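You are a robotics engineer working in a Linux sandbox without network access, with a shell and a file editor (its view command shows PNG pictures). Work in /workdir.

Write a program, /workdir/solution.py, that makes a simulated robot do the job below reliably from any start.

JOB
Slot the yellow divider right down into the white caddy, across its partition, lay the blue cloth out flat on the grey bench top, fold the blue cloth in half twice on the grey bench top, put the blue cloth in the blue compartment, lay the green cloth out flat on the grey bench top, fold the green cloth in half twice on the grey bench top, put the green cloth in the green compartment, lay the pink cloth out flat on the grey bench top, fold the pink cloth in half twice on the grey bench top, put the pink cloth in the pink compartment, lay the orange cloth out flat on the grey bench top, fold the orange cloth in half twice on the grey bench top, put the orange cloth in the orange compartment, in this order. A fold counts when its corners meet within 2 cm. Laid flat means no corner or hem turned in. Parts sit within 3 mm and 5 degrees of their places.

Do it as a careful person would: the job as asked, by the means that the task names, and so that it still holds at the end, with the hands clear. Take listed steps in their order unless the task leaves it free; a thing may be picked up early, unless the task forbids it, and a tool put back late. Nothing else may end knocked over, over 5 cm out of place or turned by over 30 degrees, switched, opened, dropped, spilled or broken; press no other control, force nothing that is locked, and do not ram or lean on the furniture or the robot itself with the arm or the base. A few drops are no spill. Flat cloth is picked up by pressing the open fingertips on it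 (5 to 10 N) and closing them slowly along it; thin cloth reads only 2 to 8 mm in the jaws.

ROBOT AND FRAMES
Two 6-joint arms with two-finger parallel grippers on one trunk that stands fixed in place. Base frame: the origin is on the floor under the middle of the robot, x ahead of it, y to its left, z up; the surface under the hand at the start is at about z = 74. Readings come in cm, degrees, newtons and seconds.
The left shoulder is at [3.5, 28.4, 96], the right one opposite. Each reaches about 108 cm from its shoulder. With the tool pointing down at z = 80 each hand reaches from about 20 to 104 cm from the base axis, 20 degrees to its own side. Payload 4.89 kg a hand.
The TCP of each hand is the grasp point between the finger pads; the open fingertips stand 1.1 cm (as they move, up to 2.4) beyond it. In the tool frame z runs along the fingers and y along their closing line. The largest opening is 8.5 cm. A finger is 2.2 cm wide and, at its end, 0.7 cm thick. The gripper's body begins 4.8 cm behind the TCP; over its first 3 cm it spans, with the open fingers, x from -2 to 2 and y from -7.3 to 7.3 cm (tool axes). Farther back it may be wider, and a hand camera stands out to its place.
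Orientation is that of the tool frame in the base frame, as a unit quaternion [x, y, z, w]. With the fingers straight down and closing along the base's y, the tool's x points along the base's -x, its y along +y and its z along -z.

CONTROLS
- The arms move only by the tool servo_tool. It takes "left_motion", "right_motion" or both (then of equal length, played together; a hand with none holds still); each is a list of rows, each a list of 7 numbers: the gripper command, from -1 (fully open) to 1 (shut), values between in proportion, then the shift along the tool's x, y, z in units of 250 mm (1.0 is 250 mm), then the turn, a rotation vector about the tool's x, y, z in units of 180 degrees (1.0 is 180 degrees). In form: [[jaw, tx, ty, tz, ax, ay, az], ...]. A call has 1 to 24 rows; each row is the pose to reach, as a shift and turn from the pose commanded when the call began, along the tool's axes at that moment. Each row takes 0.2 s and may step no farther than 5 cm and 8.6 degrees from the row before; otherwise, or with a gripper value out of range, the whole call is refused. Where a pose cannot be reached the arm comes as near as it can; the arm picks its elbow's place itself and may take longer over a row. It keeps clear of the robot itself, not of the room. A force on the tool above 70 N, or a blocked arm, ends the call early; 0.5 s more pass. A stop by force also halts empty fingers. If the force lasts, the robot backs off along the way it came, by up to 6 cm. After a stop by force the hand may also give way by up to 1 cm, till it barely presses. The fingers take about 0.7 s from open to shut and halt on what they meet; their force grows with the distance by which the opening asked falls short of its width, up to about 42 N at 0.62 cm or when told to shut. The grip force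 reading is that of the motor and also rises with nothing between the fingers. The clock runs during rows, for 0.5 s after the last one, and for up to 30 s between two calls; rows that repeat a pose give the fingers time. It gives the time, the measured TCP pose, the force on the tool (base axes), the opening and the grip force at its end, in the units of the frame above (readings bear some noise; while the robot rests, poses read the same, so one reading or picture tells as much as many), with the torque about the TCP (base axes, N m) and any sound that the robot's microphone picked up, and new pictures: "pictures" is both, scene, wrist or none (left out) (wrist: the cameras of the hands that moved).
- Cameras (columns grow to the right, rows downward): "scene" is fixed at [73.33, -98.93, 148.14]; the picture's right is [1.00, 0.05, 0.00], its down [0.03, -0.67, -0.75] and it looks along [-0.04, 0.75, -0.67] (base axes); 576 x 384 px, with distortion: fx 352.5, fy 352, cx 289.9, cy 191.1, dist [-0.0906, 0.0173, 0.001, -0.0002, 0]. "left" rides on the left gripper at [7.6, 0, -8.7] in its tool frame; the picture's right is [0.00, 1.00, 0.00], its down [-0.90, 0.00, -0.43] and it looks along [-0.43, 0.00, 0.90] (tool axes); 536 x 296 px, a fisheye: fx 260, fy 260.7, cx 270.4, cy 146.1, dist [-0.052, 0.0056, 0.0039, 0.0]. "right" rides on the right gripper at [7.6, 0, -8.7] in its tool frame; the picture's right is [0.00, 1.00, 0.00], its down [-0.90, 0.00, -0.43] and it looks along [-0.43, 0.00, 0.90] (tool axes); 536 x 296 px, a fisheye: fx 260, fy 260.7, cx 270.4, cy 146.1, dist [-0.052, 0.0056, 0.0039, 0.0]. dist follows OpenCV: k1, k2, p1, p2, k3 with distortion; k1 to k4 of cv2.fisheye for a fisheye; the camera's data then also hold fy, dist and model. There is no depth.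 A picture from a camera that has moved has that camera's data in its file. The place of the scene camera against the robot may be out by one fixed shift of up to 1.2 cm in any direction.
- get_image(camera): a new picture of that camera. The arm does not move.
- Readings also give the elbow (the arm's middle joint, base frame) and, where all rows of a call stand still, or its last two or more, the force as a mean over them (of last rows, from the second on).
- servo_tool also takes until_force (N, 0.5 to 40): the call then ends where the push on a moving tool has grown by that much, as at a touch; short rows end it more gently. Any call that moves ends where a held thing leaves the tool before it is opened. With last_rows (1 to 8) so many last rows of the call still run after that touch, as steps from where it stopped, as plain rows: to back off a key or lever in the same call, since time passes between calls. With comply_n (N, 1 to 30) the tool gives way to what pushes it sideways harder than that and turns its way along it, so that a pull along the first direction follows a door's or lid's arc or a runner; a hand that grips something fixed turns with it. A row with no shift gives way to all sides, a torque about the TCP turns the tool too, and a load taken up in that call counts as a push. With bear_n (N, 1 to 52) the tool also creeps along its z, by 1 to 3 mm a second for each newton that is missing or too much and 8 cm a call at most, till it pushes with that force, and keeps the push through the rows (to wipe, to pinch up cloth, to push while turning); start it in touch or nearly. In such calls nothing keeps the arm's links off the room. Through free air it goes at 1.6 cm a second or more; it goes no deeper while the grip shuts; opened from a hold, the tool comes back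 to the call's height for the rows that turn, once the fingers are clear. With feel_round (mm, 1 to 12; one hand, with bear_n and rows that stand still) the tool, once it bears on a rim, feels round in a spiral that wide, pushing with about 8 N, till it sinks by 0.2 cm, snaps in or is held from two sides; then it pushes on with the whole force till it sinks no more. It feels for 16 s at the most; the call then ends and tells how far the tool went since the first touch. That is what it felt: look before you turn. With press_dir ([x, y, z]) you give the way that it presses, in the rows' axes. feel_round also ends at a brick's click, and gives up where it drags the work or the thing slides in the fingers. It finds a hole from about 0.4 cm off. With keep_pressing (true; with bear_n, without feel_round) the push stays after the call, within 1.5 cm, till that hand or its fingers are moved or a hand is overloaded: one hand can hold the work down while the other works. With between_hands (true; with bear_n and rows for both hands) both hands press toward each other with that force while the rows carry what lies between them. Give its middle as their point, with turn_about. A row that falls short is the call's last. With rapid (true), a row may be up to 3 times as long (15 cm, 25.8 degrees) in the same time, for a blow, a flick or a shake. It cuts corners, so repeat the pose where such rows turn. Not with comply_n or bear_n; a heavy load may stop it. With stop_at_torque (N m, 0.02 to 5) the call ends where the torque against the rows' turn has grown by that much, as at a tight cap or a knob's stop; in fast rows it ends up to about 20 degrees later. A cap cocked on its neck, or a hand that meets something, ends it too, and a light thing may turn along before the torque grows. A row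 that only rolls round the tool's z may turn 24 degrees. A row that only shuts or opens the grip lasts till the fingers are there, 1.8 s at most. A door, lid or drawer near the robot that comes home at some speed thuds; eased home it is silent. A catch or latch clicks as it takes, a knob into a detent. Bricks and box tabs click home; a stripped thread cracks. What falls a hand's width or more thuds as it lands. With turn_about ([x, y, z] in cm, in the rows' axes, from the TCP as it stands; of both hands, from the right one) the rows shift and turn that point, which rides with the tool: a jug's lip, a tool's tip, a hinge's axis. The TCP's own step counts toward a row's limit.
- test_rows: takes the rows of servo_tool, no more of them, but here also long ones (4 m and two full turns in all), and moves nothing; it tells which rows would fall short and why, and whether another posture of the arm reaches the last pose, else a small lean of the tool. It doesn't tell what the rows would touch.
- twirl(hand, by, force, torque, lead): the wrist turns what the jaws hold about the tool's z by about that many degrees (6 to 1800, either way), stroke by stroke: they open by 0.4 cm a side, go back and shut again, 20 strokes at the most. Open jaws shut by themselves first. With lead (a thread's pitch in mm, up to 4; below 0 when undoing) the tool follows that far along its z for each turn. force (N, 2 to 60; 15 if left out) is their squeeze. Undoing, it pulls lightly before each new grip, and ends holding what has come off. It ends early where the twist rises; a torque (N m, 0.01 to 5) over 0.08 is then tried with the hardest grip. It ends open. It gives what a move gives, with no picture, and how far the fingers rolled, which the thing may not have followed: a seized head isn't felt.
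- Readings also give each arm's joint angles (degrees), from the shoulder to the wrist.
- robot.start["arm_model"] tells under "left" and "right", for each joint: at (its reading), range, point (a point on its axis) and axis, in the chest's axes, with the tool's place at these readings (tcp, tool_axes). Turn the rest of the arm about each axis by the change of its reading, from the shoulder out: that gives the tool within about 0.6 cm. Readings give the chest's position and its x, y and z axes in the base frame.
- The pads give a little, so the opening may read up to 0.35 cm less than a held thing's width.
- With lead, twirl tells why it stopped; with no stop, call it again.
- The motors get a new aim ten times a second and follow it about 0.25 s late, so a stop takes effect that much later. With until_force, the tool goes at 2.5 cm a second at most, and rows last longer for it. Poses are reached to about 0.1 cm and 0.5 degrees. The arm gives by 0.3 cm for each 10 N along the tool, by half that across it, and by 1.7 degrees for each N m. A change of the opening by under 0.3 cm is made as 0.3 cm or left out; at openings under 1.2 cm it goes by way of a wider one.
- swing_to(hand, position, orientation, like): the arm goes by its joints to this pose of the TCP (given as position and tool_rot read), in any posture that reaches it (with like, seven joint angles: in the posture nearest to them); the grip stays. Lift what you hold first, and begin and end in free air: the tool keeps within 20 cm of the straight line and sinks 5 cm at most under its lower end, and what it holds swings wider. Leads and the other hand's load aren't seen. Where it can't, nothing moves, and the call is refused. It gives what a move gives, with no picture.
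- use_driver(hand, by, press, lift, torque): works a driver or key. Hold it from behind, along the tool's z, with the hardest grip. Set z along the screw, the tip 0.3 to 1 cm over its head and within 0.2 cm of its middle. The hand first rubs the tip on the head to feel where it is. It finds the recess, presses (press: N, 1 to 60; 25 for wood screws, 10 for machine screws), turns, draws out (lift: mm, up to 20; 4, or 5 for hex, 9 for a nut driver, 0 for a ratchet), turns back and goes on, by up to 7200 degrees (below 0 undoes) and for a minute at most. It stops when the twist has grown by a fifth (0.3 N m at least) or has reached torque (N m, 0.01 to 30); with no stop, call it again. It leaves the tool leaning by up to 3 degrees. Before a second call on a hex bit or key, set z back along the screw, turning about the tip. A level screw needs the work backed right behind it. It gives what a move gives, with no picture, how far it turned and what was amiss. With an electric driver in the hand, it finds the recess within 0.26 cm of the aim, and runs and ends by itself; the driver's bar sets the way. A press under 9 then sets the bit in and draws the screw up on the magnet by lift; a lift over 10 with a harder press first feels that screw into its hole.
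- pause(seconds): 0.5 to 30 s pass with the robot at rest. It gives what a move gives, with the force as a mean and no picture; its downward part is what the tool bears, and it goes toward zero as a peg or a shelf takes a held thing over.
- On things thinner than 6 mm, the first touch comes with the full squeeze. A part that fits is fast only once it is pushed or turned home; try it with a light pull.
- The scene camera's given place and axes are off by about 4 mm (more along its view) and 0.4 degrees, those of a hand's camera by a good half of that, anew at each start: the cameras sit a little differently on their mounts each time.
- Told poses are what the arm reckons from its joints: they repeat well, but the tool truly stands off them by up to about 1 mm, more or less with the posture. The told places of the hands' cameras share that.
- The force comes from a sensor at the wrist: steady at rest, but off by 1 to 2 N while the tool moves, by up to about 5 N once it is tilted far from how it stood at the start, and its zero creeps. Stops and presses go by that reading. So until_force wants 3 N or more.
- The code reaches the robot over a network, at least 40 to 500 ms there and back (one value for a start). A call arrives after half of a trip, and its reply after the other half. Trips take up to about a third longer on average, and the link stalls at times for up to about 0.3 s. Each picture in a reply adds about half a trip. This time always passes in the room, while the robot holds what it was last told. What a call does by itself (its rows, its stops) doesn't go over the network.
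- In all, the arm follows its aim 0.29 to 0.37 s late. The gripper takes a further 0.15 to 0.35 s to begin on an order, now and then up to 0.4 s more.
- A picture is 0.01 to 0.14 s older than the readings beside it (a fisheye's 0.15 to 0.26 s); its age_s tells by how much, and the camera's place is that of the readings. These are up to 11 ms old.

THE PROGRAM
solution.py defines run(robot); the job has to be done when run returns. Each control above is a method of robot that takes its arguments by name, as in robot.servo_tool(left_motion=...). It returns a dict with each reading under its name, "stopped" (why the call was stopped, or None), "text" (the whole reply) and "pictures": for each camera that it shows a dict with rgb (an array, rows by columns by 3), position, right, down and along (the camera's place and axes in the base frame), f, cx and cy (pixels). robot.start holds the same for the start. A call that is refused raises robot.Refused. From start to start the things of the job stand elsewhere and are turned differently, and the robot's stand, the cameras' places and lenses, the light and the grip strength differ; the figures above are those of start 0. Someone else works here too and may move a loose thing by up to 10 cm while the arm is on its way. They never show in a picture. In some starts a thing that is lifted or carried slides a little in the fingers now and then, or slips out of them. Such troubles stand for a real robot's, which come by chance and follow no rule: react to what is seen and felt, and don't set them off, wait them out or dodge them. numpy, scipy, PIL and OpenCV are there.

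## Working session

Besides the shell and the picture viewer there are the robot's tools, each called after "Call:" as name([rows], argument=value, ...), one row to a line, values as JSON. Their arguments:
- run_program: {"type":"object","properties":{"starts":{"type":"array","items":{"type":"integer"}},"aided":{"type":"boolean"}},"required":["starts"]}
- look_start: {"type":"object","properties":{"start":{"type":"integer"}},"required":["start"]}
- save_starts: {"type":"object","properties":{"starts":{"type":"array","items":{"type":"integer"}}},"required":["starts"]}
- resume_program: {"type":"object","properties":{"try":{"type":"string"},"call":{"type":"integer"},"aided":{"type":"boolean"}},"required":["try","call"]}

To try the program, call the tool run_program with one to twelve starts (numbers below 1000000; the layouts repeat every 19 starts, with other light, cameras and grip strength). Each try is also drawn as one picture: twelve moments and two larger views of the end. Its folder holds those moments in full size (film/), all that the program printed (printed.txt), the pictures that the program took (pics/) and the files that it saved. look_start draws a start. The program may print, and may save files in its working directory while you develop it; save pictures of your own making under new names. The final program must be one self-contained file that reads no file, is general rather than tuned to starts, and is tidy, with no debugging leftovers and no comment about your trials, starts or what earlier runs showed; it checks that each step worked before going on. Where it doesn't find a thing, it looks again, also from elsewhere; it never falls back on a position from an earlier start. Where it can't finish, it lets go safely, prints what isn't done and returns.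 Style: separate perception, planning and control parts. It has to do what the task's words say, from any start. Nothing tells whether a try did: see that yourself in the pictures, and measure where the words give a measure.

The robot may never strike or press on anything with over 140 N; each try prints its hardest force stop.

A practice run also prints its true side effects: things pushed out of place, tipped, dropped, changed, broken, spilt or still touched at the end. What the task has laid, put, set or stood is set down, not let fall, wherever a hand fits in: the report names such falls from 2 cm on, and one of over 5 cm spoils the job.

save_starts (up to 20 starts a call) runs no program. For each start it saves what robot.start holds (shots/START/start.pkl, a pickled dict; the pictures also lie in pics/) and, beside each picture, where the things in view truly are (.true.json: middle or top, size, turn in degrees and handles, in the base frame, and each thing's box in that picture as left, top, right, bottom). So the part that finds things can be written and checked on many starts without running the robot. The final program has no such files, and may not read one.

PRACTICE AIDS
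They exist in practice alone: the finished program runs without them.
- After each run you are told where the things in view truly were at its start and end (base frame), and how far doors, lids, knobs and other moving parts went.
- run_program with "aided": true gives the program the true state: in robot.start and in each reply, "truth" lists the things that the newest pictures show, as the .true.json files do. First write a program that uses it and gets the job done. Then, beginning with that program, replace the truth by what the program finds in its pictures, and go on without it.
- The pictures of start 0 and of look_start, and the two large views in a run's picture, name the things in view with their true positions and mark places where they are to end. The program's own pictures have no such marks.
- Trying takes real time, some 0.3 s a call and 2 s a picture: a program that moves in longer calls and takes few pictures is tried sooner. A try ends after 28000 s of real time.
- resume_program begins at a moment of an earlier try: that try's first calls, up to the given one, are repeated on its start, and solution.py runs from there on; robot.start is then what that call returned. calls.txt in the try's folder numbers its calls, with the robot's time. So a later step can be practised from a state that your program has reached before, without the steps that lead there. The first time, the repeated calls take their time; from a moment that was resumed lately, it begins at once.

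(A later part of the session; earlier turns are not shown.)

```bash
cd /workdir && cat src/p2_cloth.py src/p3_plan.py
```

```text
# ---- the cloths and the room on the bench ----------------------------------------------

@dataclass
class Corner:
    """A corner of a cloth's outline."""
    tip: np.ndarray
    ahead: np.ndarray  # the way its side runs, anticlockwise round the cloth
    behind: np.ndarray  # the way its other side runs
    straight: tuple  # how far each of these two sides runs straight
    place: float  # how far along the outline it lies
    promise: float  # how much it looks like one of the cloth's own four corners, lying flat
    pointed: float  # 1 for a right or sharp angle, less for a blunt one


class Cloth:
    """A cloth's outline as seen from above."""

    STEP = 0.2

    def __init__(self, outline, top):
        self.top = top
        outline = ndimage.gaussian_filter1d(outline, 1.5, axis=0, mode="wrap")
        run = np.r_[0, np.cumsum(norm(np.roll(outline, -1, 0) - outline))]
        self.perimeter = run[-1]
        places = np.arange(0, self.perimeter, self.STEP)
        self.outline = np.stack([np.interp(places, run[:-1], c, period=self.perimeter) for c in outline.T], -1)
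        self.area = area(self.outline)
        self.opened = self.area / CLOTH_SIDE ** 2
        self.middle = centroid(self.outline)
        outward = -leftward(unit(np.roll(self.outline, -2, 0) - np.roll(self.outline, 2, 0)))
        self.whole = bool(top.read(top.seen, self.outline + 0.5 * outward).min() > 0.5)
        beside, beyond = (top.read(top.hsv[..., 2], self.outline + gap * outward) for gap in (0.7, 2.0))
        self.shadow = np.clip(1 - beside / (beyond + 1e-6), 0, 0.3)

    def stretch_of(self, index, start, end):
        """The indices of the outline between two distances from one of its points."""
        return (index + np.round(np.linspace(start, end, int(abs(end - start) / self.STEP) + 1) / self.STEP)
                ).astype(int) % len(self.outline)

    def corners(self):
        reach = int(1.6 / self.STEP)
        ahead = np.roll(self.outline, -reach, 0) - self.outline
        before = self.outline - np.roll(self.outline, reach, 0)
        bend = np.degrees(np.arctan2(cross(before, ahead), (before * ahead).sum(1)))
        peaks = (bend > 30) & (bend == ndimage.maximum_filter1d(bend, 2 * reach + 1, mode="wrap"))
        return [self.corner_at(index) for index in np.flatnonzero(peaks)]

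    def corner_at(self, index):
        lines, straight, roughness = [], [], 0.0
        for sense in (1, -1):
            near = self.outline[self.stretch_of(index, 0.8 * sense, 3.8 * sense)]
            point, way = fit_line(near)
            lines.append((point, way))
            roughness = max(roughness, cross(way, near - point).std())
            far = self.outline[self.stretch_of(index, 0.8 * sense, CLOTH_SIDE * sense)] - point
            astray = abs(cross(way, far)) > 0.25 + 0.08 * (far @ way)
            straight.append(0.8 + self.STEP * np.argmax(np.r_[astray, True]))
        (_, ahead), (_, behind) = lines
        angle = np.degrees(np.arctan2(cross(ahead, behind), ahead @ behind)) % 360
        tip = crossing(*lines) if 60 < angle < 135 else self.outline[index]
        blunt = norm(tip - self.outline[index])
        shadow = self.shadow[self.stretch_of(index, -4, 4)].mean()
        doubt = (((angle - 90) / 14) ** 2 + (roughness / 0.11) ** 2 + (max(blunt - 0.4, 0) / 0.7) ** 2
                 + (max(shadow - 0.01, 0) / 0.04) ** 2 + (3 / min(straight)) ** 2)
        return Corner(tip if blunt < 1.2 else self.outline[index], ahead, behind, tuple(straight),
                      index * self.STEP, float(1 / (1 + doubt / 3) ** 2), float(np.clip((145 - angle) / 45, 0, 1)))

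    @cached_property
    def frame(self):
        """The corners, anticlockwise, of the four straight sides that fit the outline best."""
        box = rectangle(*bounding_box(self.outline))
        sides = []
        for a, b in zip(box, np.roll(box, -1, 0)):
            point, way = a, unit(b - a)
            share = (self.outline - a) @ way / norm(b - a)
            for tolerance in (1.2, 0.5, 0.3):
                near = (abs(cross(way, self.outline - point)) < tolerance) & (abs(share - 0.5) < 0.4)
                if near.sum() * self.STEP > 0.3 * norm(b - a):
                    point, way = fit_line(self.outline[near][np.argsort(share[near])])
            sides.append((point, way))
        return np.array([crossing(sides[k - 1], sides[k]) for k in range(4)])

    @property
    def sides(self):
        return norm(np.roll(self.frame, -1, 0) - self.frame)

    def dent(self):
        """How far the outline strays from its frame."""
        points = np.linspace(self.frame, np.roll(self.frame, -1, 0), 12, endpoint=False).reshape(-1, 2)
        return max(abs(depth_inside(self.outline, point)) for point in points)

    def unevenness(self):
        """By how much the outline falls short of that of a flat cloth; zero or less if nothing is turned in."""
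        diagonals = np.ptp(self.outline @ unit(self.frame[:2] - self.frame[2:]).T, axis=0)
        return max(CLOTH_SIDE - 1.0 - self.sides.min(), self.dent() - 1.0, np.sqrt(2) * CLOTH_SIDE - 1.9 - diagonals.min())

    def tucks(self):
        """For each side, its way outward and where its corners or its middle may be turned in: (place, depth)."""
        for k in range(4):
            a, b, c, d = np.roll(self.frame, -k, 0)
            outward = -leftward(unit(b - a))
            short = np.clip(CLOTH_SIDE - 0.3 - norm(np.array([d - a, c - b])), 0, 4)
            tucks = []
            for aim in np.linspace(a + short[0] * outward, b + short[1] * outward, 3):
                inward = unit(self.middle - aim)
                depth = next((by for by in np.arange(0, 12, 0.1) if depth_inside(self.outline, aim + by * inward) > 0), 12)
                tucks.append((aim + depth * inward, depth))
            yield outward, [tuck for tuck in tucks if tuck[1] > 0.75]

    def stagger(self, toward):
        """How far apart the layers of a folded cloth end at the corner that lies toward a direction."""
        before, corner, after = np.roll(self.frame, 1 - np.argmax(self.frame @ toward), 0)[:3]
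        near = self.outline[norm(self.outline - corner) < 9]
        ways = unit(corner - before), unit(corner - after)
        tips = [near[np.argmax(near @ (outward + 0.25 * along))] for outward, along in (ways, ways[::-1])]
        return float(norm(tips[0] - tips[1]))


def fit_line(points):
    """A point on the line through the points, and the way that they run along it."""
    middle = points.mean(0)
    way = np.linalg.svd(points - middle, full_matrices=False)[2][0]
    return middle, way if way @ (points[-1] - points[0]) >= 0 else -way


def crossing(first, second):
    (p, u), (q, v) = first, second
    return p + u * cross(q - p, v) / cross(u, v)


def find_cloth(view, colour, z, near, ignore=None):
    """The cloth of a colour near a place, or None. What lies in the polygon 'ignore' is left out."""
    top = TopView(view, z, near, 30, 0.12)
    wanted = ~top.filled(ignore) if ignore is not None else True
    core = top.mask(colour) & wanted
    rough = top.outlines(core, 25)
    if not rough:
        return None
    patch = top.filled(rough[0])
    hue, saturation = COLOURS[colour][0], np.median(top.hsv[..., 1][patch & core])
    mask = (abs(wrap(top.hsv[..., 0] - hue)) < COLOURS[colour][1] + 4) & (top.hsv[..., 1] > 0.5 * saturation)
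    mask &= ndimage.binary_dilation(patch, iterations=12) & wanted
    return Cloth(top.outlines(ndimage.binary_closing(mask | patch & ndimage.binary_erosion(patch, iterations=4),
                                                     iterations=2), 0)[0], top)


class BenchMap:
    """What covers the bench, kept up to date from the pictures."""

    CENTRE, HALF, CELL = (65.0, 0.0), 70, 0.5
    BLOCKED, BARE = -2, -1

    def __init__(self):
        steps = np.arange(int(2 * self.HALF / self.CELL) + 1) * self.CELL - self.HALF
        self.xy = self.CENTRE + np.stack(np.meshgrid(steps, steps, indexing="ij"), -1)
        self.cover = np.full(self.xy.shape[:2], self.BLOCKED)

    def update(self, view, bench_z, caddy_outline):
        top = TopView(view, bench_z, self.CENTRE, self.HALF, self.CELL)
        seen = top.seen & (norm(self.xy - view.position[:2]) < view.position[2] - bench_z)
        cover = np.where((top.hsv[..., 1] < 0.14) & (top.hsv[..., 2] > 0.64), self.BARE, self.BLOCKED)
        for index, colour in enumerate(CLOTHS):
            cloth = ndimage.binary_opening(top.mask(colour), iterations=2)
            cover[ndimage.binary_fill_holes(ndimage.binary_dilation(cloth, iterations=2))] = index
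        cover[top.filled(caddy_outline)] = self.BLOCKED
        self.cover[seen] = cover[seen]

    def place_of(self, colour):
        patches, count = ndimage.label(self.cover == CLOTHS.index(colour))
        sizes = np.bincount(patches.ravel())[1:] * self.CELL ** 2
        return self.xy[patches == 1 + np.argmax(sizes)].mean(0) if count and sizes.max() > 30 else None

    def forget(self, colour):
        self.cover[self.cover == CLOTHS.index(colour)] = self.BARE

    def hindrance(self, colour):
        """How much each cell is in this cloth's way: other cloths less so than hard things and the bench's end."""
        other_cloth = (self.cover >= 0) & (self.cover != CLOTHS.index(colour))
        return np.float32(other_cloth + 2.0 * ndimage.binary_opening(self.cover == self.BLOCKED, iterations=2))


# ======================================================================================
# Planning
# ======================================================================================

CAMERA_IN_TOOL = np.array([7.6, 0.0, -8.7])
FINGERTIP_HALF_SIZE = np.array([1.1, 0.7])
FINGER_RISE = 1.3  # how far the fingertips draw back as they open


@dataclass(frozen=True)
class Pose:
    """A pose of a hand. At yaw 0 and lean 0 the fingers point down and close along the base's y;
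    a positive lean swings them away from the hand's camera."""
    position: np.ndarray
    yaw: float = 0.0
    lean: float = 0.0
    opening: float = FULL_OPENING
    roll: float = 0.0

    @property
    def axes(self):
        return turn("ZYX", [self.yaw, -self.lean, self.roll]) @ np.diag([-1.0, 1.0, -1.0])

    @property
    def xy(self):
        return self.position[:2]

    @property
    def tips(self):
        return self.position + (FINGERTIP - FINGER_RISE * (self.opening / FULL_OPENING) ** 2) * self.axes[:, 2]

    def but(self, **changes):
        return replace(self, **changes)

    def at(self, xy=None, z=None):
        return self.but(position=at_height(self.xy if xy is None else xy, self.position[2] if z is None else z))

    def raised(self, by):
        return self.at(z=self.position[2] + by)

    def toward(self, other, share):
        return Pose(*(a + share * (b - a) for a, b in zip(vars(self).values(), vars(other).values())))


def touching(xy, z, yaw, opening=0.0, tilt=(0.0, 0.0)):
    """The pose that has the fingertips over a place and their lowest edge at a height.

    'tilt' points the way that the wrist leans; its length is the angle.
    """
    pose = Pose(at_height(xy, z), yaw, -direction(yaw) @ tilt, opening, -leftward(direction(yaw)) @ tilt)
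    edge = abs(pose.axes[2, :2]) @ (FINGERTIP_HALF_SIZE + [0, opening / 2])
    return pose.but(position=2 * pose.position - pose.tips).raised(edge)


def viewpoint(xy, z, yaw=0.0, lean=-14.0):
    """The pose that puts the hand's camera over a place, which then shows clear of the fingers."""
    pose = Pose(at_height(xy, z), yaw, lean)
    return pose.but(position=pose.position - pose.axes @ CAMERA_IN_TOOL)


class Reach:
    """A simple model of the two arms: what they reach and how near they come to each other."""

    def __init__(self, start):
        self.bench_z = NOMINAL_BENCH_Z
        self.base = {}
        for hand in HANDS:
            model = start["arm_model"][hand]
            joints = np.array(model["point"]) + start["chest position"]
            tcp = np.array(model["tcp"]) + start["chest position"]
            sideways = np.array(model["axis"][1])
            in_plane = joints - np.outer(joints @ sideways, sideways)
            self.base[hand] = joints[0]
            self.length = norm(in_plane[3] - in_plane[1]) + norm(in_plane[4] - in_plane[3])
            self.offset = abs((joints[5] - joints[0]) @ sideways)
            self.hand_length = abs((joints[5] - tcp) @ model["axis"][6])
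            self.wrist_length = abs((joints[6] - joints[5]) @ model["axis"][5])

    def wrist(self, pose):
        return pose.position - self.hand_length * pose.axes[:, 2]

    def bearing(self, hand, xy):
        """The heading of the arm's plane; the hand can turn nearly half a turn either way from it."""
        ray = np.asarray(xy)[:2] - self.base[hand][:2]
        return heading(ray) + SIDE[hand] * np.degrees(np.arcsin(min(1.0, self.offset / norm(ray))))

    def spare(self, hand, pose):
        """How much of the arm's length is left over in this pose."""
        ray = self.wrist(pose) - self.base[hand]
        forward = np.sqrt(max(norm(ray[:2]) ** 2 - self.offset ** 2, 0.0)) - self.wrist_length
        return self.length - np.hypot(forward, ray[2])

    def reaches(self, hand, pose):
        wrist = self.wrist(pose)
        return (wrist[0] > self.base[hand][0] + 15 and self.spare(hand, pose) > 2.5
                and abs(pose.yaw - self.bearing(hand, wrist)) < 165)

    def allows(self, *stages):
        return all(all(self.reaches(*item) for item in poses.items()) and self.gap(self.with_rests(poses)) > 1.5
                   for poses in stages)

    def passes(self, first, last):
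        """Whether the arms keep clear of each other on the straight way between two pairs of poses."""
        least = min(1.5, self.gap(first) - 0.3)
        return all(self.gap({hand: first[hand].toward(last[hand], share) for hand in HANDS}) > least
                   for share in np.linspace(0.1, 1, 10))

    def drawn_in(self, hand, pose):
        """The pose, moved toward the arm's base as far as it takes to reach it with ease."""
        for _ in range(60):
            if self.spare(hand, pose) > 4:
                break
            pose = pose.at(pose.xy + unit(self.base[hand][:2] - pose.xy))
        return pose

    def balls(self, hand, pose):
        """Middles and radii of balls that cover the hand, its camera, the wrist and the forearm."""
        wrist = self.wrist(pose)
        forward = at_height(direction(self.bearing(hand, wrist)), 0)
        outward = SIDE[hand] * at_height(leftward(forward), 0)
        bend = wrist - self.wrist_length * forward
        spread = 2.0 + pose.opening / 3
        in_tool = [(0, pose.opening / 2, 0), (0, -pose.opening / 2, 0), (0, spread, -6), (0, -spread, -6),
                   CAMERA_IN_TOOL, (0, 0, -12), (0, 0, -18)]
        on_arm = [wrist, (wrist + bend) / 2, bend, bend + 6 * outward]
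        on_arm += [bend + self.offset * outward - back * forward for back in (0, 8, 16)]
        middles = np.vstack([pose.position + np.array(in_tool) @ pose.axes.T, on_arm])
        return middles, np.array([2.0, 2.0, 2.8, 2.8, 3.2, 4.8, 4.8] + [5.0] * len(on_arm))

    def gap(self, poses):
        """The least distance between the two arms."""
        (a, radii_a), (b, radii_b) = (self.balls(hand, poses[hand]) for hand in HANDS)
        return float((norm(a[:, None] - b) - radii_a[:, None] - radii_b).min())

    def rest(self, hand, yaw=0.0):
        """A pose out of the way of the other hand and of its camera."""
        return Pose(at_height(self.base[hand][:2] + [40.0, SIDE[hand] * 8.0], self.bench_z + 30),
                    float(np.clip(yaw, -120, 120)))

    def with_rests(self, poses, now=None):
        return {hand: poses.get(hand) or self.rest(hand, now[hand].yaw if now else 0.0) for hand in HANDS}

    def route(self, now, goals):
        """The stages that take the hands to goals, over the things on the bench and round each other."""
        goals = self.with_rests(goals, now)
        clear = self.bench_z + FINGERTIP + 7
        first, last = ({hand: pose.at(z=max(pose.position[2], clear)) for hand, pose in poses.items()}
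                       for poses in (now, goals))
        ways = [[]] + [[{**first, hand: last[hand]}] for hand in HANDS]
        for hand in HANDS:
            aside = self.rest(hand, first[hand].yaw)
            ways.append([{**first, hand: aside}, {**last, hand: aside}])
        apart = [self.with_rests({}, poses) for poses in (first, last)]
        via = next((via for via in ways if all(map(self.passes, [first] + via, via + [last]))), apart)
        stages = [first]
        for stage in (*via, last):
            midway = {hand: stages[-1][hand].toward(stage[hand], 0.5) for hand in HANDS}
            if min(self.spare(*item) for item in midway.items()) < 2.5:
                stages.append({hand: self.drawn_in(hand, pose) for hand, pose in midway.items()})
            stages.append(stage)
        return stages + [goals]

    def lookout(self, hand, xy, z, yaw):
        """The pose, turned as little as may be from a yaw, from which a hand looks down on a place."""
        wished = [viewpoint(xy, z, angle) for angle in range(-120, 121, 30)]
        options = [(self.drawn_in(hand, pose), pose) for pose in wished]
        return min(((norm(pose.xy - wish.xy) + abs(pose.yaw - yaw) / 30, pose) for pose, wish in options
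                    if self.allows({hand: pose})), key=lambda option: option[0], default=(np.inf, None))
```

```bash
cd /workdir && cat src/p4_clothplan.py src/p5_control.py
```

```text
# ---- handling the divider --------------------------------------------------------------

DIVIDER_GRIP = np.array([-1.9, 0.0, 2.3])  # beside the middle, so that the fingers clear the partition


def divider_grip(divider, opening=0.0):
    return Pose(divider.to_base(DIVIDER_GRIP), divider.yaw, -divider.dip, opening)


def slotting(caddy):
    """The hand's poses that work the divider in: one end first, weaving so that it finds slots and notches."""
    slot = Placed(caddy.position, wrap(caddy.yaw, 180))
    home = DIVIDER_SIZE[2] / 2
    rim, notch = home + CADDY_HEIGHT - CADDY_FLOOR, home + (CADDY_HEIGHT - CADDY_FLOOR) / 2

    def weave(first, last, swing, count):
        return [point + (-1) ** k * np.array([*swing, 0, 0]) for k, point in enumerate(np.linspace(first, last, count))]

    points = [(-0.3, 0, rim + 1.6, 3), *weave((-0.3, 0, rim + 0.9, 3), (-0.3, 0, rim + 0.3, 3), (0, 0.25), 6),
              *weave((-0.15, 0, rim + 0.15, 3), (0.6, 0, rim - 0.4, 3), (0, 0.25), 8),
              *weave((0.6, 0, rim - 0.4, 2), (0.6, 0, rim - 0.6, 0), (0, 0.2), 6),
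              *weave((0, 0, notch + 0.15, 0), (0, 0, notch - 0.3, 0), (0.3, 0), 5), (0, 0, notch - 0.6, 0),
              (0, 0, home - 0.4, 0)]
    return [divider_grip(Placed(slot.to_base(point[:3]), slot.yaw, point[3])) for point in points]


# ---- handling cloth --------------------------------------------------------------------

P = dict(drag1=4.2, w2=5.3, inset2=1.9, splay2=0, press2=7, tilt2=0, tries=6)
IN_JAWS = 1.7  # how much of a pinched cloth is drawn up between the fingers
HEM = 2.3  # how far from its edge a cloth is pinched


@dataclass(frozen=True)
class Track:
    """A straight way over a surface for one hand, or for two side by side."""
    origin: np.ndarray
    way: np.ndarray
    yaws: dict
    sense: float = 0.0  # 1 where the left hand keeps to the left of the way, -1 where the right one does
    span: float = 0.0
    splay: float = 0.0  # how far two hands lean away from each other

    def at(self, along, height, tilt=0.0, opening=0.0, wider=0.0):
        """The hands' poses at a point of the track; with a positive tilt the wrists go ahead."""
        poses = {}
        for hand, yaw in self.yaws.items():
            outward = self.sense * SIDE[hand] * leftward(self.way)
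            xy = self.origin[:2] + along * self.way + outward * (self.span + wider) / 2
            poses[hand] = touching(xy, self.origin[2] + height, yaw, opening, tilt * self.way + self.splay * outward)
        return poses

    def moved(self, middle, by, ahead):
        """The track turned by an angle, with its origin so far ahead of a place."""
        way = direction(heading(self.way) + by)
        return replace(self, origin=middle + ahead * at_height(way, 0), way=way,
                       yaws={hand: yaw + by for hand, yaw in self.yaws.items()})


@dataclass(frozen=True)
class Laying:
    """How a cloth is taken up, hung from the hands and laid down along a track, up to the track's origin."""
    grips: dict
    track: Track
    free: float  # how far the cloth hangs below the fingertips
    drag: float = 4.0  # how far its end is drawn over the surface
    tilt: float = 0.0
    height: float = 0.3

    def hanging(self, wider=0.0):
        return self.track.at(-self.free - self.drag - 2, self.free + 2.5, wider=wider)

    def ascent(self, reach):
        high, low = ({hand: pose.raised(by).but(opening=0.0) for hand, pose in self.grips.items()} for by in (12.5, 6))
        return [high if reach.allows(high) else low, self.hanging()]

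    def descent(self):
        at, free = self.track.at, self.free
        return [at(-free - self.drag, free), at(-free - self.drag / 2, free - 1.5), at(-free, free - 3),
                at(-1.5, 3, self.tilt), at(0, self.height, self.tilt)]

    def retreat(self, opening):
        return self.track.at(0.3 + self.tilt / 12, self.height + 3.6 - self.tilt / 16, self.tilt, opening)

    def landmarks(self, reach):
        return [self.grips, *self.ascent(reach), self.descent()[-1], self.retreat(2.4)]

    def suits(self, reach):
        stages = [reach.with_rests(stage) for stage in self.landmarks(reach)]
        return reach.allows(*stages) and reach.passes(*stages[1:3])


def in_order(options):
    return [plan for _, plan in sorted(options, key=lambda option: option[0])]


def work_spot(bench, colour, reach):
    """The place with the most room for the flat cloth where both hands can work on it."""
    steps = np.arange(-20, 20.1, bench.CELL)
    margin = np.maximum(abs(steps)[:, None], abs(steps)) - CLOTH_SIDE / 2
    crowding = cv2.filter2D(bench.hindrance(colour), -1, np.float32(np.exp(-np.maximum(margin - 1, 0) / 2)))
    cost = crowding * bench.CELL ** 2 + 0.04 * norm(bench.xy - [55, 0]) ** 2
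    near = norm(bench.xy - [55, 0]) < 30
    for xy in bench.xy[near][np.argsort(cost[near])[::5]]:
        spot = at_height(xy, reach.bench_z)
        track = Track(spot, direction(0), {"left": -90, "right": 90}, 1, 20)
        if reach.allows(track.at(CLOTH_SIDE / 2 + 6, CLOTH_SIDE)):
            return spot
    raise Trouble("there is no room on the bench")


def bite(corner, forward):
    """Where to pinch beside a corner so as to hold one of its sides level, and the way that side runs."""
    side = corner.ahead if forward else corner.behind
    inward = leftward(side) if forward else -leftward(side)
    other = corner.behind if forward else corner.ahead
    narrowing = np.clip(HEM * (other @ side) / max(other @ inward, 0.3), -0.5, 2.0)
    return corner.tip + (2.8 + narrowing) * side + HEM * inward, side, inward


def two_hand_spreads(first, second, spot, reach):
    """The ways to spread a cloth by the hem between two corners, the easiest first."""
    bites = bite(first, True), bite(second, False)
    options = []
    for sense, flips, lean, tilt in itertools.product((1, -1), ((0, 0), (0, 1), (1, 0)), (0, 10, 18), (40, 25)):
        held = dict(zip(HANDS, bites[::sense]))
        chord = held["right"][0] - held["left"][0]
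        swing, span = wrap(heading(chord) + 90), np.clip(norm(chord), 14, 19)
        yaws = {hand: SIDE[hand] * (180 * flip - 90) for hand, flip in zip(HANDS, flips)}
        free = CLOTH_SIDE - HEM - IN_JAWS
        track = Track(spot, np.array([sense, 0.0]), yaws, sense, span, 2 * (19 - span)).moved(spot, 0, free - CLOTH_SIDE / 2)
        grips = {}
        for hand, (place, side, _) in held.items():
            yaw = yaws[hand] + swing + wrap(heading(side) - heading(SIDE[hand] * chord))
            grips[hand] = touching(place, spot[2], yaw, 3.6, -lean * direction(yaw) * (direction(yaw) @ side))
        if abs(swing) < 125 and reach.allows(grips):
            cost = abs(swing) + 60 * sum(flips) + 2 * lean + 15 * sense - 3 * tilt - 8 * min(reach.gap(grips), 5)
            options.append((cost, Laying(grips, track, free, tilt=tilt)))
    return in_order(options)


def one_hand_spreads(corner, spot, reach, crowding):
    """The ways to hang a cloth from one corner and lay it down again, the easiest first."""
    half = CLOTH_SIDE / np.sqrt(2)
    free = 2 * half - HEM - IN_JAWS - 1
    options = []
    for hand, forward, lean, facing in itertools.product(HANDS, (True, False), (0, 15, -15), (1, -1)):
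        place, side, inward = bite(corner, forward)
        yaw = wrap(heading(facing * side), about=reach.bearing(hand, place))
        grips = {hand: touching(place, spot[2], yaw, 3.6, lean * direction(yaw))}
        if not reach.allows(grips, {hand: grips[hand].raised(7)}):
            continue
        for bearing, shift in itertools.product((-115, -90, -65, 65, 90, 115), (-5, 0, 5, 10)):
            middle = spot + [0, shift, 0]
            by = wrap(yaw + bearing - heading(inward), about=reach.bearing(hand, middle)) - yaw
            track = Track(middle, inward, {hand: yaw}).moved(middle, by, free - half)
            cost = (crowding(rectangle(middle, bearing, 2 * half + 12, 20)) + abs(by) / 15 + abs(shift) + abs(lean)
                    + abs(abs(bearing) - 90) / 6 - min(corner.straight[forward], 8))
            options.append((cost, Laying(grips, track, free, tilt=30)))
    return in_order(options)


def pair_promise(cloth, first, second, laid):
    """How likely two corners, anticlockwise in this order, are the two ends of a hem that isn't turned in."""
    chord = second.tip - first.tip
    run = (second.place - first.place) % cloth.perimeter
    bends = [abs(wrap(heading(way) - heading(chord))) for way in (first.ahead, -second.behind)]
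    doubt = ((max(norm(chord) - CLOTH_SIDE - 0.5, 0) / 1.5) ** 2 + (max(run - CLOTH_SIDE - 1, 0) / 7) ** 2
             + (max(CLOTH_SIDE - 3 - run, 0) / 3.5) ** 2 + (max(max(bends) - 45, 0) / 30) ** 2)
    if cloth.opened > 0.72:
        doubt += np.clip(CLOTH_SIDE - 1.5 - norm(chord), 0, 3) + 2 * (1 - cross(unit(chord), laid))
    return np.sqrt(first.promise * second.promise) * (np.exp(-doubt / 2) + 0.02) * (13 < norm(chord) < 33)


def spreads(cloth, spot, reach, crowding, shunned, laid):
    """The ways to open a cloth out, the most promising first. They keep off places where a pinch has failed."""
    hull = cv2.convexHull(np.float32(cloth.outline))[:, 0]
    corners, lifted = [], laid.any()
    for corner in cloth.corners():
        promise = corner.promise + (0.15 if lifted else 0.02) * corner.pointed * (depth_inside(hull, corner.tip) < 1)
        promise *= 0.3 ** sum(norm(corner.tip - place) < 5 for place in shunned)
        corners.append(replace(corner, promise=promise / (1 + crowding(rectangle(corner.tip, 0, 5, 5)) / 4)))
    choices = [(-pair_promise(cloth, *pair, laid), pair) for pair in itertools.permutations(corners, 2)]
    choices += [(-corner.promise * (0.03 if lifted else 0.2) * min(norm(corner.tip - cloth.middle) / 14, 1.2),
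                 (corner,)) for corner in corners]
    for chosen in in_order(choice for choice in choices if choice[0] < 0):
        plans = two_hand_spreads(*chosen, spot, reach) if len(chosen) == 2 else one_hand_spreads(
            *chosen, spot, reach, crowding)
        yield from itertools.islice((plan for plan in plans if plan.suits(reach)), 4)


def stroke(place, outward, reach, now):
    """The track on which one hand strokes outward over a place at a cloth's edge, or None."""
    options = []
    for hand, quarter in itertools.product(HANDS, (90, -90)):
        yaw = wrap(heading(outward) + quarter, about=reach.bearing(hand, place))
        track = Track(at_height(place, reach.bench_z), outward, {hand: yaw})
        if reach.allows(track.at(-8, 5), track.at(6, 5)):
            options.append((abs(yaw - now[hand].yaw) / 2 + norm(place - now[hand].xy), track))
    return next(iter(in_order(options)), None)


def midlines(frame, z, inset):
    """The tracks that put both hands on a midline of a frame, with their cameras outward."""
    middles = (frame + np.roll(frame, -1, 0)) / 2 - frame.mean(0)
    for to_left, sense in itertools.product(middles, (1, -1)):
        swing = wrap(heading(to_left) - 90)
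        if abs(swing) < 100:
            yield Track(at_height(frame.mean(0), z), -sense * leftward(unit(to_left)),
                        {hand: swing - 90 * SIDE[hand] for hand in HANDS}, sense, 2 * (norm(to_left) - inset)), swing


def first_folds(cloth, spot, crowding, toward):
    """The ways to lift the flat cloth by its midline and lay it down doubled, turned to suit the second fold."""
    free = CLOTH_SIDE / 2 - IN_JAWS
    options = []
    for (line, swing), across, tilt, shift in itertools.product(
            midlines(cloth.frame, spot[2], 1.9), (-75, -60, -45, 45, 60, 75), (35, 20, 5), (0, -5, 5)):
        middle = spot + [0, shift, 0]
        track = line.moved(middle, across - swing, free + 0.7 - CLOTH_SIDE / 4)
        cost = (abs(swing) + abs(across - swing) / 4 + abs(abs(across) - 65) - 2 * tilt + 60 * (line.way @ toward)
                + abs(shift) + crowding(rectangle(middle[:2] - 2 * track.way, heading(track.way), 22, CLOTH_SIDE + 4)))
        options.append((cost, Laying(line.at(0, 0, 0, 3.4), track, free, P["drag1"], tilt, 1.6)))
    return in_order(options)


def second_folds(cloth, spot):
    """The ways to lift the doubled cloth by its short midline and lay it down doubled again."""
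    free = CLOTH_SIDE / 2 - 2.6
    options = []
    for (line, swing), splay in itertools.product(midlines(cloth.frame, spot[2], P["inset2"]), (6, 9, 12, 16, 20)):
        if line.span < CLOTH_SIDE / 2 and splay >= P["splay2"]:
            line = replace(line, splay=splay)
            track = line.moved(spot, -swing, free + 0.7 - CLOTH_SIDE / 4)
            cost = 5 * splay + abs(swing) + 5 * line.sense * np.sign(spot[0] - 48)
            options.append((cost, Laying(line.at(0, 0.3, 0, P["w2"]), track, free, 6, P["tilt2"], 0.9)))
    return in_order(options)


def clamping(track):
    """The stages in which a hand takes a folded cloth by its crease, one finger sliding under it."""
    return [track.at(along, height, 30, opening) for along, height, opening in (
        (3, 0.4, 4), (2, 0.4, 4), (0.7, 0.4, 4), (0.3, 0.3, 3), (0, 0.2, 2), (0, 0.4, 1.4), *[(0, 0.8, 0)] * 3)]


def stowings(fold, goal, reach):
    """The ways to take a folded cloth from where a fold left it, and lay it down about a goal."""
    options = []
    for hand, quarter, side in itertools.product(HANDS, (90, -90), (0, 90, 180, 270)):
        yaw = wrap(heading(fold.track.way) + quarter, about=reach.bearing(hand, fold.track.origin))
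        crease = Track(fold.track.origin, fold.track.way, {hand: yaw})
        by = wrap(goal.yaw + side + quarter, about=reach.bearing(hand, goal.position)) - yaw
        plan = Laying(clamping(crease)[0], crease.moved(goal.position, by, fold.free - 6), fold.free, 4.5, 0, 1.2)
        options.append((abs(by) + abs(yaw) / 4 + norm(goal.position - reach.base[hand]), (plan, crease)))
    return in_order(options)


# ======================================================================================
# Control
# ======================================================================================

class Arms:
    """Moves the hands through poses of the base frame, and takes pictures."""

    MOST_ROWS = 24
    LEAST_OPENING = 1.4  # the fingers reach narrower openings only by a slow detour

    def __init__(self, robot):
        self.robot = robot
        self.reply = robot.start
        self.opening = {hand: self.width(hand) if self.width(hand) > 1.0 else 0.0 for hand in HANDS}
        self.tint = {}
        self.mount_error = {}

    def width(self, hand):
        return min(self.reply[f"{hand}_gripper_width"], FULL_OPENING)

    def force(self, hand):
        return np.array(self.reply.get(f"{hand}_mean force", self.reply[f"{hand}_contact_force"]))

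    def pose(self, hand):
        axes = Rotation.from_quat(self.reply[f"{hand}_tool_rot"]).as_matrix()
        yaw, pitch, roll = Rotation.from_matrix(axes @ np.diag([-1.0, 1.0, -1.0])).as_euler("ZYX", degrees=True)
        joints = self.reply[f"{hand}_joint angles"]
        yaw = wrap(yaw, about=SIDE[hand] * (joints[-1] - joints[0]))
        return Pose(np.array(self.reply[f"{hand}_position"], float), yaw, -pitch, self.opening[hand], roll)

    def poses(self, hands=HANDS):
        return {hand: self.pose(hand) for hand in hands}

    def view_of(self, camera, picture):
        if camera not in self.tint:
            self.tint[camera] = View.tint_of(picture)
        return View(picture, self.tint[camera], self.mount_error.get(camera))

    def look(self, camera):
        return self.view_of(camera, self.robot.get_image(camera=camera)["pictures"][camera])

    def jaw_command(self, opening):
        return 1 - 2 * np.clip(opening, self.LEAST_OPENING, FULL_OPENING) / FULL_OPENING if opening > 0.01 else 1.0

    def rows(self, paths):
        """The controls' arguments for equally long lists of poses, one row for each."""
        motions = {}
        for hand, now in self.poses(paths).items():
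            rows, turned = motions.setdefault(f"{hand}_motion", []), np.zeros(3)
            for pose in paths[hand]:
                short = Rotation.from_matrix(now.axes.T @ pose.axes).as_rotvec() / np.pi
                long = short - 2 * unit(short)
                turned = short if norm(short - turned) <= norm(long - turned) else long
                shift = now.axes.T @ (pose.position - now.position) / 25.0
                rows.append(np.r_[self.jaw_command(pose.opening), shift, turned].tolist())
        return motions

    def paths(self, stages, step, step_turn=8.0):
        """Divides the straight ways between stages into rows. Each stage gives poses for the same hands."""
        paths = {hand: [pose] for hand, pose in self.poses(stages[0]).items()}
        for stage in stages:
            legs = {hand: (paths[hand][-1], stage[hand]) for hand in paths}
            count = int(np.ceil(max(max(norm(b.position - a.position) / step, 1,
                                        np.hypot(abs(b.yaw - a.yaw) + abs(b.roll - a.roll), b.lean - a.lean) / step_turn)
                                    for a, b in legs.values())))
            for hand, (a, b) in legs.items():
                paths[hand] += [a.toward(b, (row + 1) / count) for row in range(count)]
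        return {hand: path[1:] for hand, path in paths.items()}

    def can_follow(self, stages):
        """Asks the robot whether the arms would get through the stages."""
        paths = {hand: path[:self.MOST_ROWS] for hand, path in self.paths(stages, 100, 120).items()}
        try:
            reply = self.robot.test_rows(**self.rows(paths))
        except self.robot.Refused:
            return True
        return not any(f"{hand} hand would fall short" in reply for hand in HANDS)

    def play(self, paths, **options):
        """Plays equally long lists of poses. Gives why it stopped, or None."""
        try:
            self.reply = self.robot.servo_tool(**self.rows(paths), **options)
        except self.robot.Refused as refusal:
            raise Trouble(f"a move was refused ({refusal})") from refusal
        for hand, path in paths.items():
            self.opening[hand] = path[-1].opening
        return self.reply["stopped"]

    def move(self, stages, step=4.5, **options):
        """Moves hands together along straight lines through stages. Gives why it stopped, or None."""
        paths = self.paths(stages, step)
        while any(paths.values()):
            part = {hand: path[:self.MOST_ROWS] for hand, path in paths.items()}
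            stopped, done = self.play(part, **options), self.MOST_ROWS
            if stopped and "left the tool" in stopped and all(self.opening[hand] > 0 for hand in part):
                done = int(np.argmin(sum(norm([pose.position for pose in path] - self.pose(hand).position)
                                         for hand, path in part.items())))
            elif stopped:
                return stopped
            elif "bear_n" not in options and not all(self.is_at(hand, path[-1]) for hand, path in part.items()):
                return "a hand fell short of its goal"
            paths = {hand: path[done:] for hand, path in paths.items()}
        return None

    def is_at(self, hand, goal):
        now = self.pose(hand)
        return norm(now.position - goal.position) < 1.0 and abs(now.yaw - goal.yaw) + abs(now.lean - goal.lean) < 5

    def follow(self, stages, **options):
        """A move that has to reach its end."""
        stopped = self.move(stages, **options)
        if stopped:
            raise Trouble(stopped)

    def shut(self, hands, rows=3, **options):
        """Shuts the fingers in even steps, with the hands at rest."""
        return self.play({hand: [now.but(opening=width) for width in
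                                 (*np.linspace(now.opening, self.LEAST_OPENING, rows), 0.0, 0.0)]
                          for hand, now in self.poses(hands).items()}, **options)

    def open(self, hands, opening):
        self.play({hand: [now.but(opening=opening)] * 2 for hand, now in self.poses(hands).items()})
```

```bash
cd /workdir && cat src/p6_hands.py src/p7_job.py
```

```text
class Hands:
    """What the hands do over the bench."""

    def __init__(self, arms, reach):
        self.arms, self.reach = arms, reach

    def route(self, stages):
        """The way for both hands to the first of some stages, and on through the others."""
        now = self.arms.poses()
        return self.reach.route(now, stages[0]) + [self.reach.with_rests(stage, now) for stage in stages[1:]]

    def travel(self, *stages):
        """Takes hands through stages; a hand that has no part in them rests."""
        route = self.route(stages)
        moving = [hand for hand in HANDS if hand in stages[0] or not all(self.arms.is_at(hand, stage[hand])
                                                                         for stage in route)]
        self.arms.follow([{hand: stage[hand] for hand in moving} for stage in route])

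    def can_do(self, laying):
        return laying.suits(self.reach) and self.arms.can_follow(self.route(laying.landmarks(self.reach)))

    def lifts(self, hands, *heights):
        return [{hand: now.raised(height) for hand, now in self.arms.poses(hands).items()} for height in heights]

    def holding(self):
        return [hand for hand in HANDS if self.arms.opening[hand] == 0 and self.arms.width(hand) > 0.02]

    def check_hold(self, hands):
        if len(self.holding()) < len(hands):
            raise Trouble("the fingers hold nothing")

    def pinch(self, poses, press=7.0):
        """Presses the open fingertips on cloth, shuts them along it and lifts a little."""
        self.travel(*({hand: pose.raised(height) for hand, pose in poses.items()} for height in (0.9, 0.4, 0.18)))
        self.arms.shut(poses, rows=int(1.4 * max(pose.opening for pose in poses.values()) + 0.6), bear_n=press)
        self.arms.move(self.lifts(poses, 0.25, 0.3, 0.35, 0.5, 3))

    def lay(self, plan, opening=2.4):
        """Lays the hanging cloth down and lets go of it."""
        self.check_hold(plan.grips)
        self.arms.follow(plan.descent(), step=2.7)
        self.arms.open(plan.grips, opening)
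        self.arms.follow([plan.retreat(opening)], step=2)

    def fold(self, plan, press=7):
        self.pinch(plan.grips, press)
        self.check_hold(plan.grips)
        self.arms.follow(plan.ascent(self.reach), step=2.7)
        self.lay(plan)

    def spread(self, plan):
        """Lifts a pinched cloth till it hangs free, and lays it down along the plan's track."""
        self.check_hold(plan.grips)
        self.arms.follow(plan.ascent(self.reach), step=4)
        if len(plan.grips) == 2:
            plan = self.stretch(plan)
        self.lay(plan, 1.5)
        self.stroke(plan.track.moved(plan.track.origin, 0, IN_JAWS), HEM)

    def stretch(self, plan):
        """Draws the hands apart till the cloth between them is just taut. Gives the plan for that span."""
        plan = replace(plan, track=replace(plan.track, span=CLOTH_SIDE * 1.3, splay=0))
        self.arms.move([plan.hanging()], step=0.2, until_force=3)
        left, right = self.arms.poses().values()
        span = norm(left.tips - right.tips) - 0.4
        return replace(plan, track=replace(plan.track, span=span, splay=max(2 * (17 - span), 0)))

    def stroke(self, track, depth):
        """Turns out a hem that lies folded back from the track's origin: one finger holds, the other pushes."""
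        start = -depth - 3.2
        self.travel(track.at(start, 1.2, 0, 1.5), track.at(start, 0.7, -3.5, 1.5), track.at(start, 0.2, -3.5, 1.5))
        self.arms.follow([track.at(start + 0.6 * (opening - 1.5), 0.2, -3.5, opening)
                          for opening in (1.5, *np.linspace(1.5, FULL_OPENING, 10), FULL_OPENING)], bear_n=5)

    def stow(self, plan, crease):
        """Clamps a folded cloth by its crease, carries it and lays it down."""
        stages = clamping(crease)
        self.travel(*stages)
        self.check_hold(plan.grips)
        high = plan.free + CADDY_HEIGHT + 4
        over = {hand: pose.at(z=crease.origin[2] + high + FINGERTIP) for hand, pose in plan.hanging().items()}
        self.arms.follow([crease.at(-4, plan.free), crease.at(-4, high), over, plan.hanging()], step=2.7)
        self.lay(plan)

    def feel(self, hand, point, yaw, press=4):
        """Presses the shut fingertips on a surface at about a point. Gives the surface's height."""
        pose = touching(point, point[2], yaw)
        self.travel({hand: pose.raised(1.2)})
        self.arms.move([{hand: pose.raised(-1.0)}], step=0.2, until_force=press)
        self.arms.move(self.lifts([hand], 0, 0, 0), bear_n=press)
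        return self.arms.pose(hand).tips[2]

    def slot(self, hand, poses):
        """Works the held divider down through the poses till it stops, and lets go."""
        self.arms.move([{hand: pose} for pose in poses], step=0.3, until_force=18)
        self.arms.open([hand], 3.0)

    def let_go(self):
        """Sets down whatever the hands hold, and clears them."""
        holding = self.holding()
        if holding:
            low = self.reach.bench_z + FINGERTIP + 1.5
            self.arms.move([{hand: now.at(z=min(low, now.position[2])) for hand, now in self.arms.poses(holding).items()}],
                           step=0.5, until_force=5)
        self.arms.open(HANDS, 4.0)
        self.arms.move([{hand: self.reach.drawn_in(hand, now.raised(8)) for hand, now in self.arms.poses().items()}])


# ======================================================================================
# The job
# ======================================================================================

class Job:
    def __init__(self, robot):
        self.arms = Arms(robot)
        self.reach = Reach(robot.start)
        self.hands = Hands(self.arms, self.reach)
        self.bench = BenchMap()
        self.first_views = [self.arms.view_of(*item) for item in robot.start["pictures"].items()]
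        self.caddy = None
        self.hand = "right"

    @property
    def z(self):
        return self.reach.bench_z

    # ---- looking ----

    def caddy_outline(self):
        return rectangle(self.caddy.position, self.caddy.yaw, CADDY_SIDE + 2, CADDY_SIDE + 2)

    def look_from(self, hand, pose):
        pose = self.reach.drawn_in(hand, pose)
        self.hands.travel({hand: pose}, {hand: pose})
        return self.arms.look(hand)

    def look_down(self, xy, height):
        """Takes a picture from over a place, with the leading hand where it can get there."""
        options = {hand: self.reach.lookout(hand, xy, self.z + height, self.arms.pose(hand).yaw) for hand in HANDS}
        hand = min(HANDS, key=lambda hand: options[hand][0] + 5 * (hand != self.hand))
        view = self.look_from(hand, options[hand][1])
        if self.caddy:
            self.bench.update(view, self.z, self.caddy_outline())
        return view

    def search(self, name, spot, first_views):
        """Gives what 'spot' finds in the first picture that shows it, looking over the whole bench if need be."""
        further = (self.look_down(xy, 50) for xy in ((60, -40), (75, -15), (45, -15), (45, 25), (75, 25)))
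        for view in itertools.chain(first_views, further):
            found = spot(view)
            if found:
                return found, view
        raise Trouble(f"the {name} is nowhere to be seen")

    def see_caddy(self):
        caddy, view = self.search("caddy", lambda view: spot_caddy(view, self.z),
                                  [self.look_down(self.caddy.position[:2], 42)])
        self.caddy, _ = measure_caddy([view], caddy)
        return view

    def survey(self):
        """Finds the caddy, and from it the bench's height and the true place of the leading hand's camera."""
        self.caddy, _ = self.search("caddy", lambda view: spot_caddy(view, self.z), self.first_views)
        self.hand = min(HANDS, key=lambda hand: norm(self.caddy.position - self.reach.base[hand]))
        views, side = [self.see_caddy()], SIDE[self.hand]
        for inward, height, yaw, lean in ((8, 32, 90, -22), (0, 20, 0, -18), (-4, 30, -90, -22), (34, 30, -90, 8)):
            place = self.caddy.position[:2] - [0, side * inward]
            views.append(self.look_from(self.hand, viewpoint(place, self.z + height, -side * yaw, lean)))
        caddy, _ = measure_caddy(views, self.caddy, calibrate=True, height_leeway=5)
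        floor = self.hands.feel(self.hand, caddy.to_base([*LABELS["blue"], 0]), 0.0)
        print("VAR FLOOR", caddy.position[2], floor, self.arms.force(self.hand))
        caddy = Placed(at_height(caddy.position, floor), caddy.yaw)
        self.caddy, self.arms.mount_error[self.hand] = measure_caddy(views, caddy, calibrate=True)
        self.reach.bench_z = self.caddy.position[2] - CADDY_FLOOR
        return views

    def see_cloth(self, colour, height=48, thickness=0.15, near=None):
        """Looks at a cloth, from elsewhere if need be, till its whole outline shows."""
        search = [(55, 0), (75, 25), (75, -25), (50, 35)]
        cloth = None
        for _ in range(7):
            near = self.bench.place_of(colour) if near is None else near
            if near is None and not search:
                break
            near = search.pop(0) if near is None else near
            cloth = find_cloth(self.look_down(near, height), colour, self.z + thickness, near, self.caddy_outline())
            if cloth and cloth.whole:
                break
            near, height = cloth and cloth.middle, min(height + 5, 55)
        if cloth is None:
            raise Trouble(f"the {colour} cloth is nowhere to be seen")
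        return cloth

    # ---- the divider ----

    def slot_divider(self, views):
        hand = self.hand
        divider, _ = self.search("divider", lambda view: spot_divider(view, self.z + 5.8), views)
        divider = measure_divider(views, replace(divider, yaw=wrap(divider.yaw, 180)))
        print("VAR DIV", divider.position, round(divider.yaw, 2), self.caddy.position, round(self.caddy.yaw, 2))
        grip = divider_grip(divider, 3.0)
        view = self.look_from(hand, grip.raised(4))
        print("VAR DIV", view.share_of("yellow", divider.to_base(np.linspace((-8, 0, 2.6), (12, 0, 2.6), 40))))
        self.arms.follow([{hand: grip}], step=0.5, until_force=8)
        self.arms.shut([hand])
        poses = slotting(self.caddy)
        self.arms.follow(self.hands.lifts([hand], 2, 5) + [{hand: poses[0]}] * 2, step=2)
        self.hands.check_hold([hand])
        self.arms.look("scene")
        print("VAR CAD", measure_caddy([self.arms.look(hand)], self.caddy)[0].position); show("yellow divider")
        self.hands.slot(hand, poses)
        print("VAR SLOT", self.arms.pose(hand).position - poses[-1].position)
        self.see_caddy(); show("yellow divider"); show("white cloth caddy")

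    # ---- the cloths ----

    def crowding(self, colour):
        hindrance = self.bench.hindrance(colour)

        def total(polygon):
            points = np.round((polygon - self.bench.xy[0, 0]) / self.bench.CELL).astype(np.int32)[:, ::-1]
            return (cv2.fillPoly(np.zeros_like(hindrance), [points.copy()], 1) * hindrance).sum() * self.bench.CELL ** 2
        return total

    def choose(self, plans):
        """The first of some plans that the arms can carry out."""
        for plan in itertools.islice(plans, 60):
            if self.hands.can_do(plan):
                return plan
        raise Trouble("the arms cannot get at the cloth")

    def is_flat(self, cloth):
        side, dent = cloth.misfit(CLOTH_SIDE, CLOTH_SIDE)
        return side < 1.0 and dent < 0.9

    def lay_flat(self, colour):
        shunned, near, way, stroked = [], None, np.zeros(2), []
        for _ in range(P['tries']):
            cloth = self.see_cloth(colour, 38 if near is None else 48, near=near)
            if self.is_flat(cloth):
                return cloth, way
            try:
                groups = [[tuck for tuck in group if not stroked and tuck[1] @ way > 0.5]
                          for group in cloth.tucks() if all(tuck[2] < 3.5 for tuck in group)] if cloth.opened > 0.85 else []
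                if any(groups):
                    group = max(filter(None, groups), key=lambda group: group[0][1] @ way)
                    for place, outward, depth in group:
                        print("STROKE", place.round(), round(heading(outward)), round(depth, 1))
                        stroked.append(outward)
                        track = stroke(place, outward, self.reach, self.arms.poses())
                        if track:
                            self.hands.stroke(track, depth)
                    continue
                spot = work_spot(self.bench, colour, self.reach); vary()
                plan = self.choose(spreads(cloth, spot, self.reach, self.crowding(colour), shunned, way))
                self.hands.pinch(plan.grips)
                shunned += [pose.xy for hand, pose in plan.grips.items() if hand not in self.hands.holding()]
                self.hands.spread(plan)
                self.bench.forget(colour)
                shunned, stroked, near, way = [], [], spot[:2], plan.track.way
            except Trouble as trouble:
                print("VAR TROUBLE", trouble)
                self.hands.let_go()
        raise Trouble("it would not lie flat")

    def put_away(self, colour):
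        cloth, way = self.lay_flat(colour)
        spot = work_spot(self.bench, colour, self.reach)
        self.hands.fold(self.choose(first_folds(cloth, spot, self.crowding(colour), way)))
        cloth = self.see_cloth(colour, 42, 0.4, spot[:2])
        fold = self.choose(second_folds(cloth, spot))
        self.hands.fold(fold, P["press2"])
        self.see_cloth(colour, 30, 0.7, spot[:2])
        goal = Placed(self.caddy.to_base([*LABELS[colour], 0]), self.caddy.yaw)
        self.hands.stow(*next(item for item in stowings(fold, goal, self.reach) if self.hands.can_do(item[0])))
        self.bench.forget(colour)
        self.look_down(goal.position[:2], 30)
```

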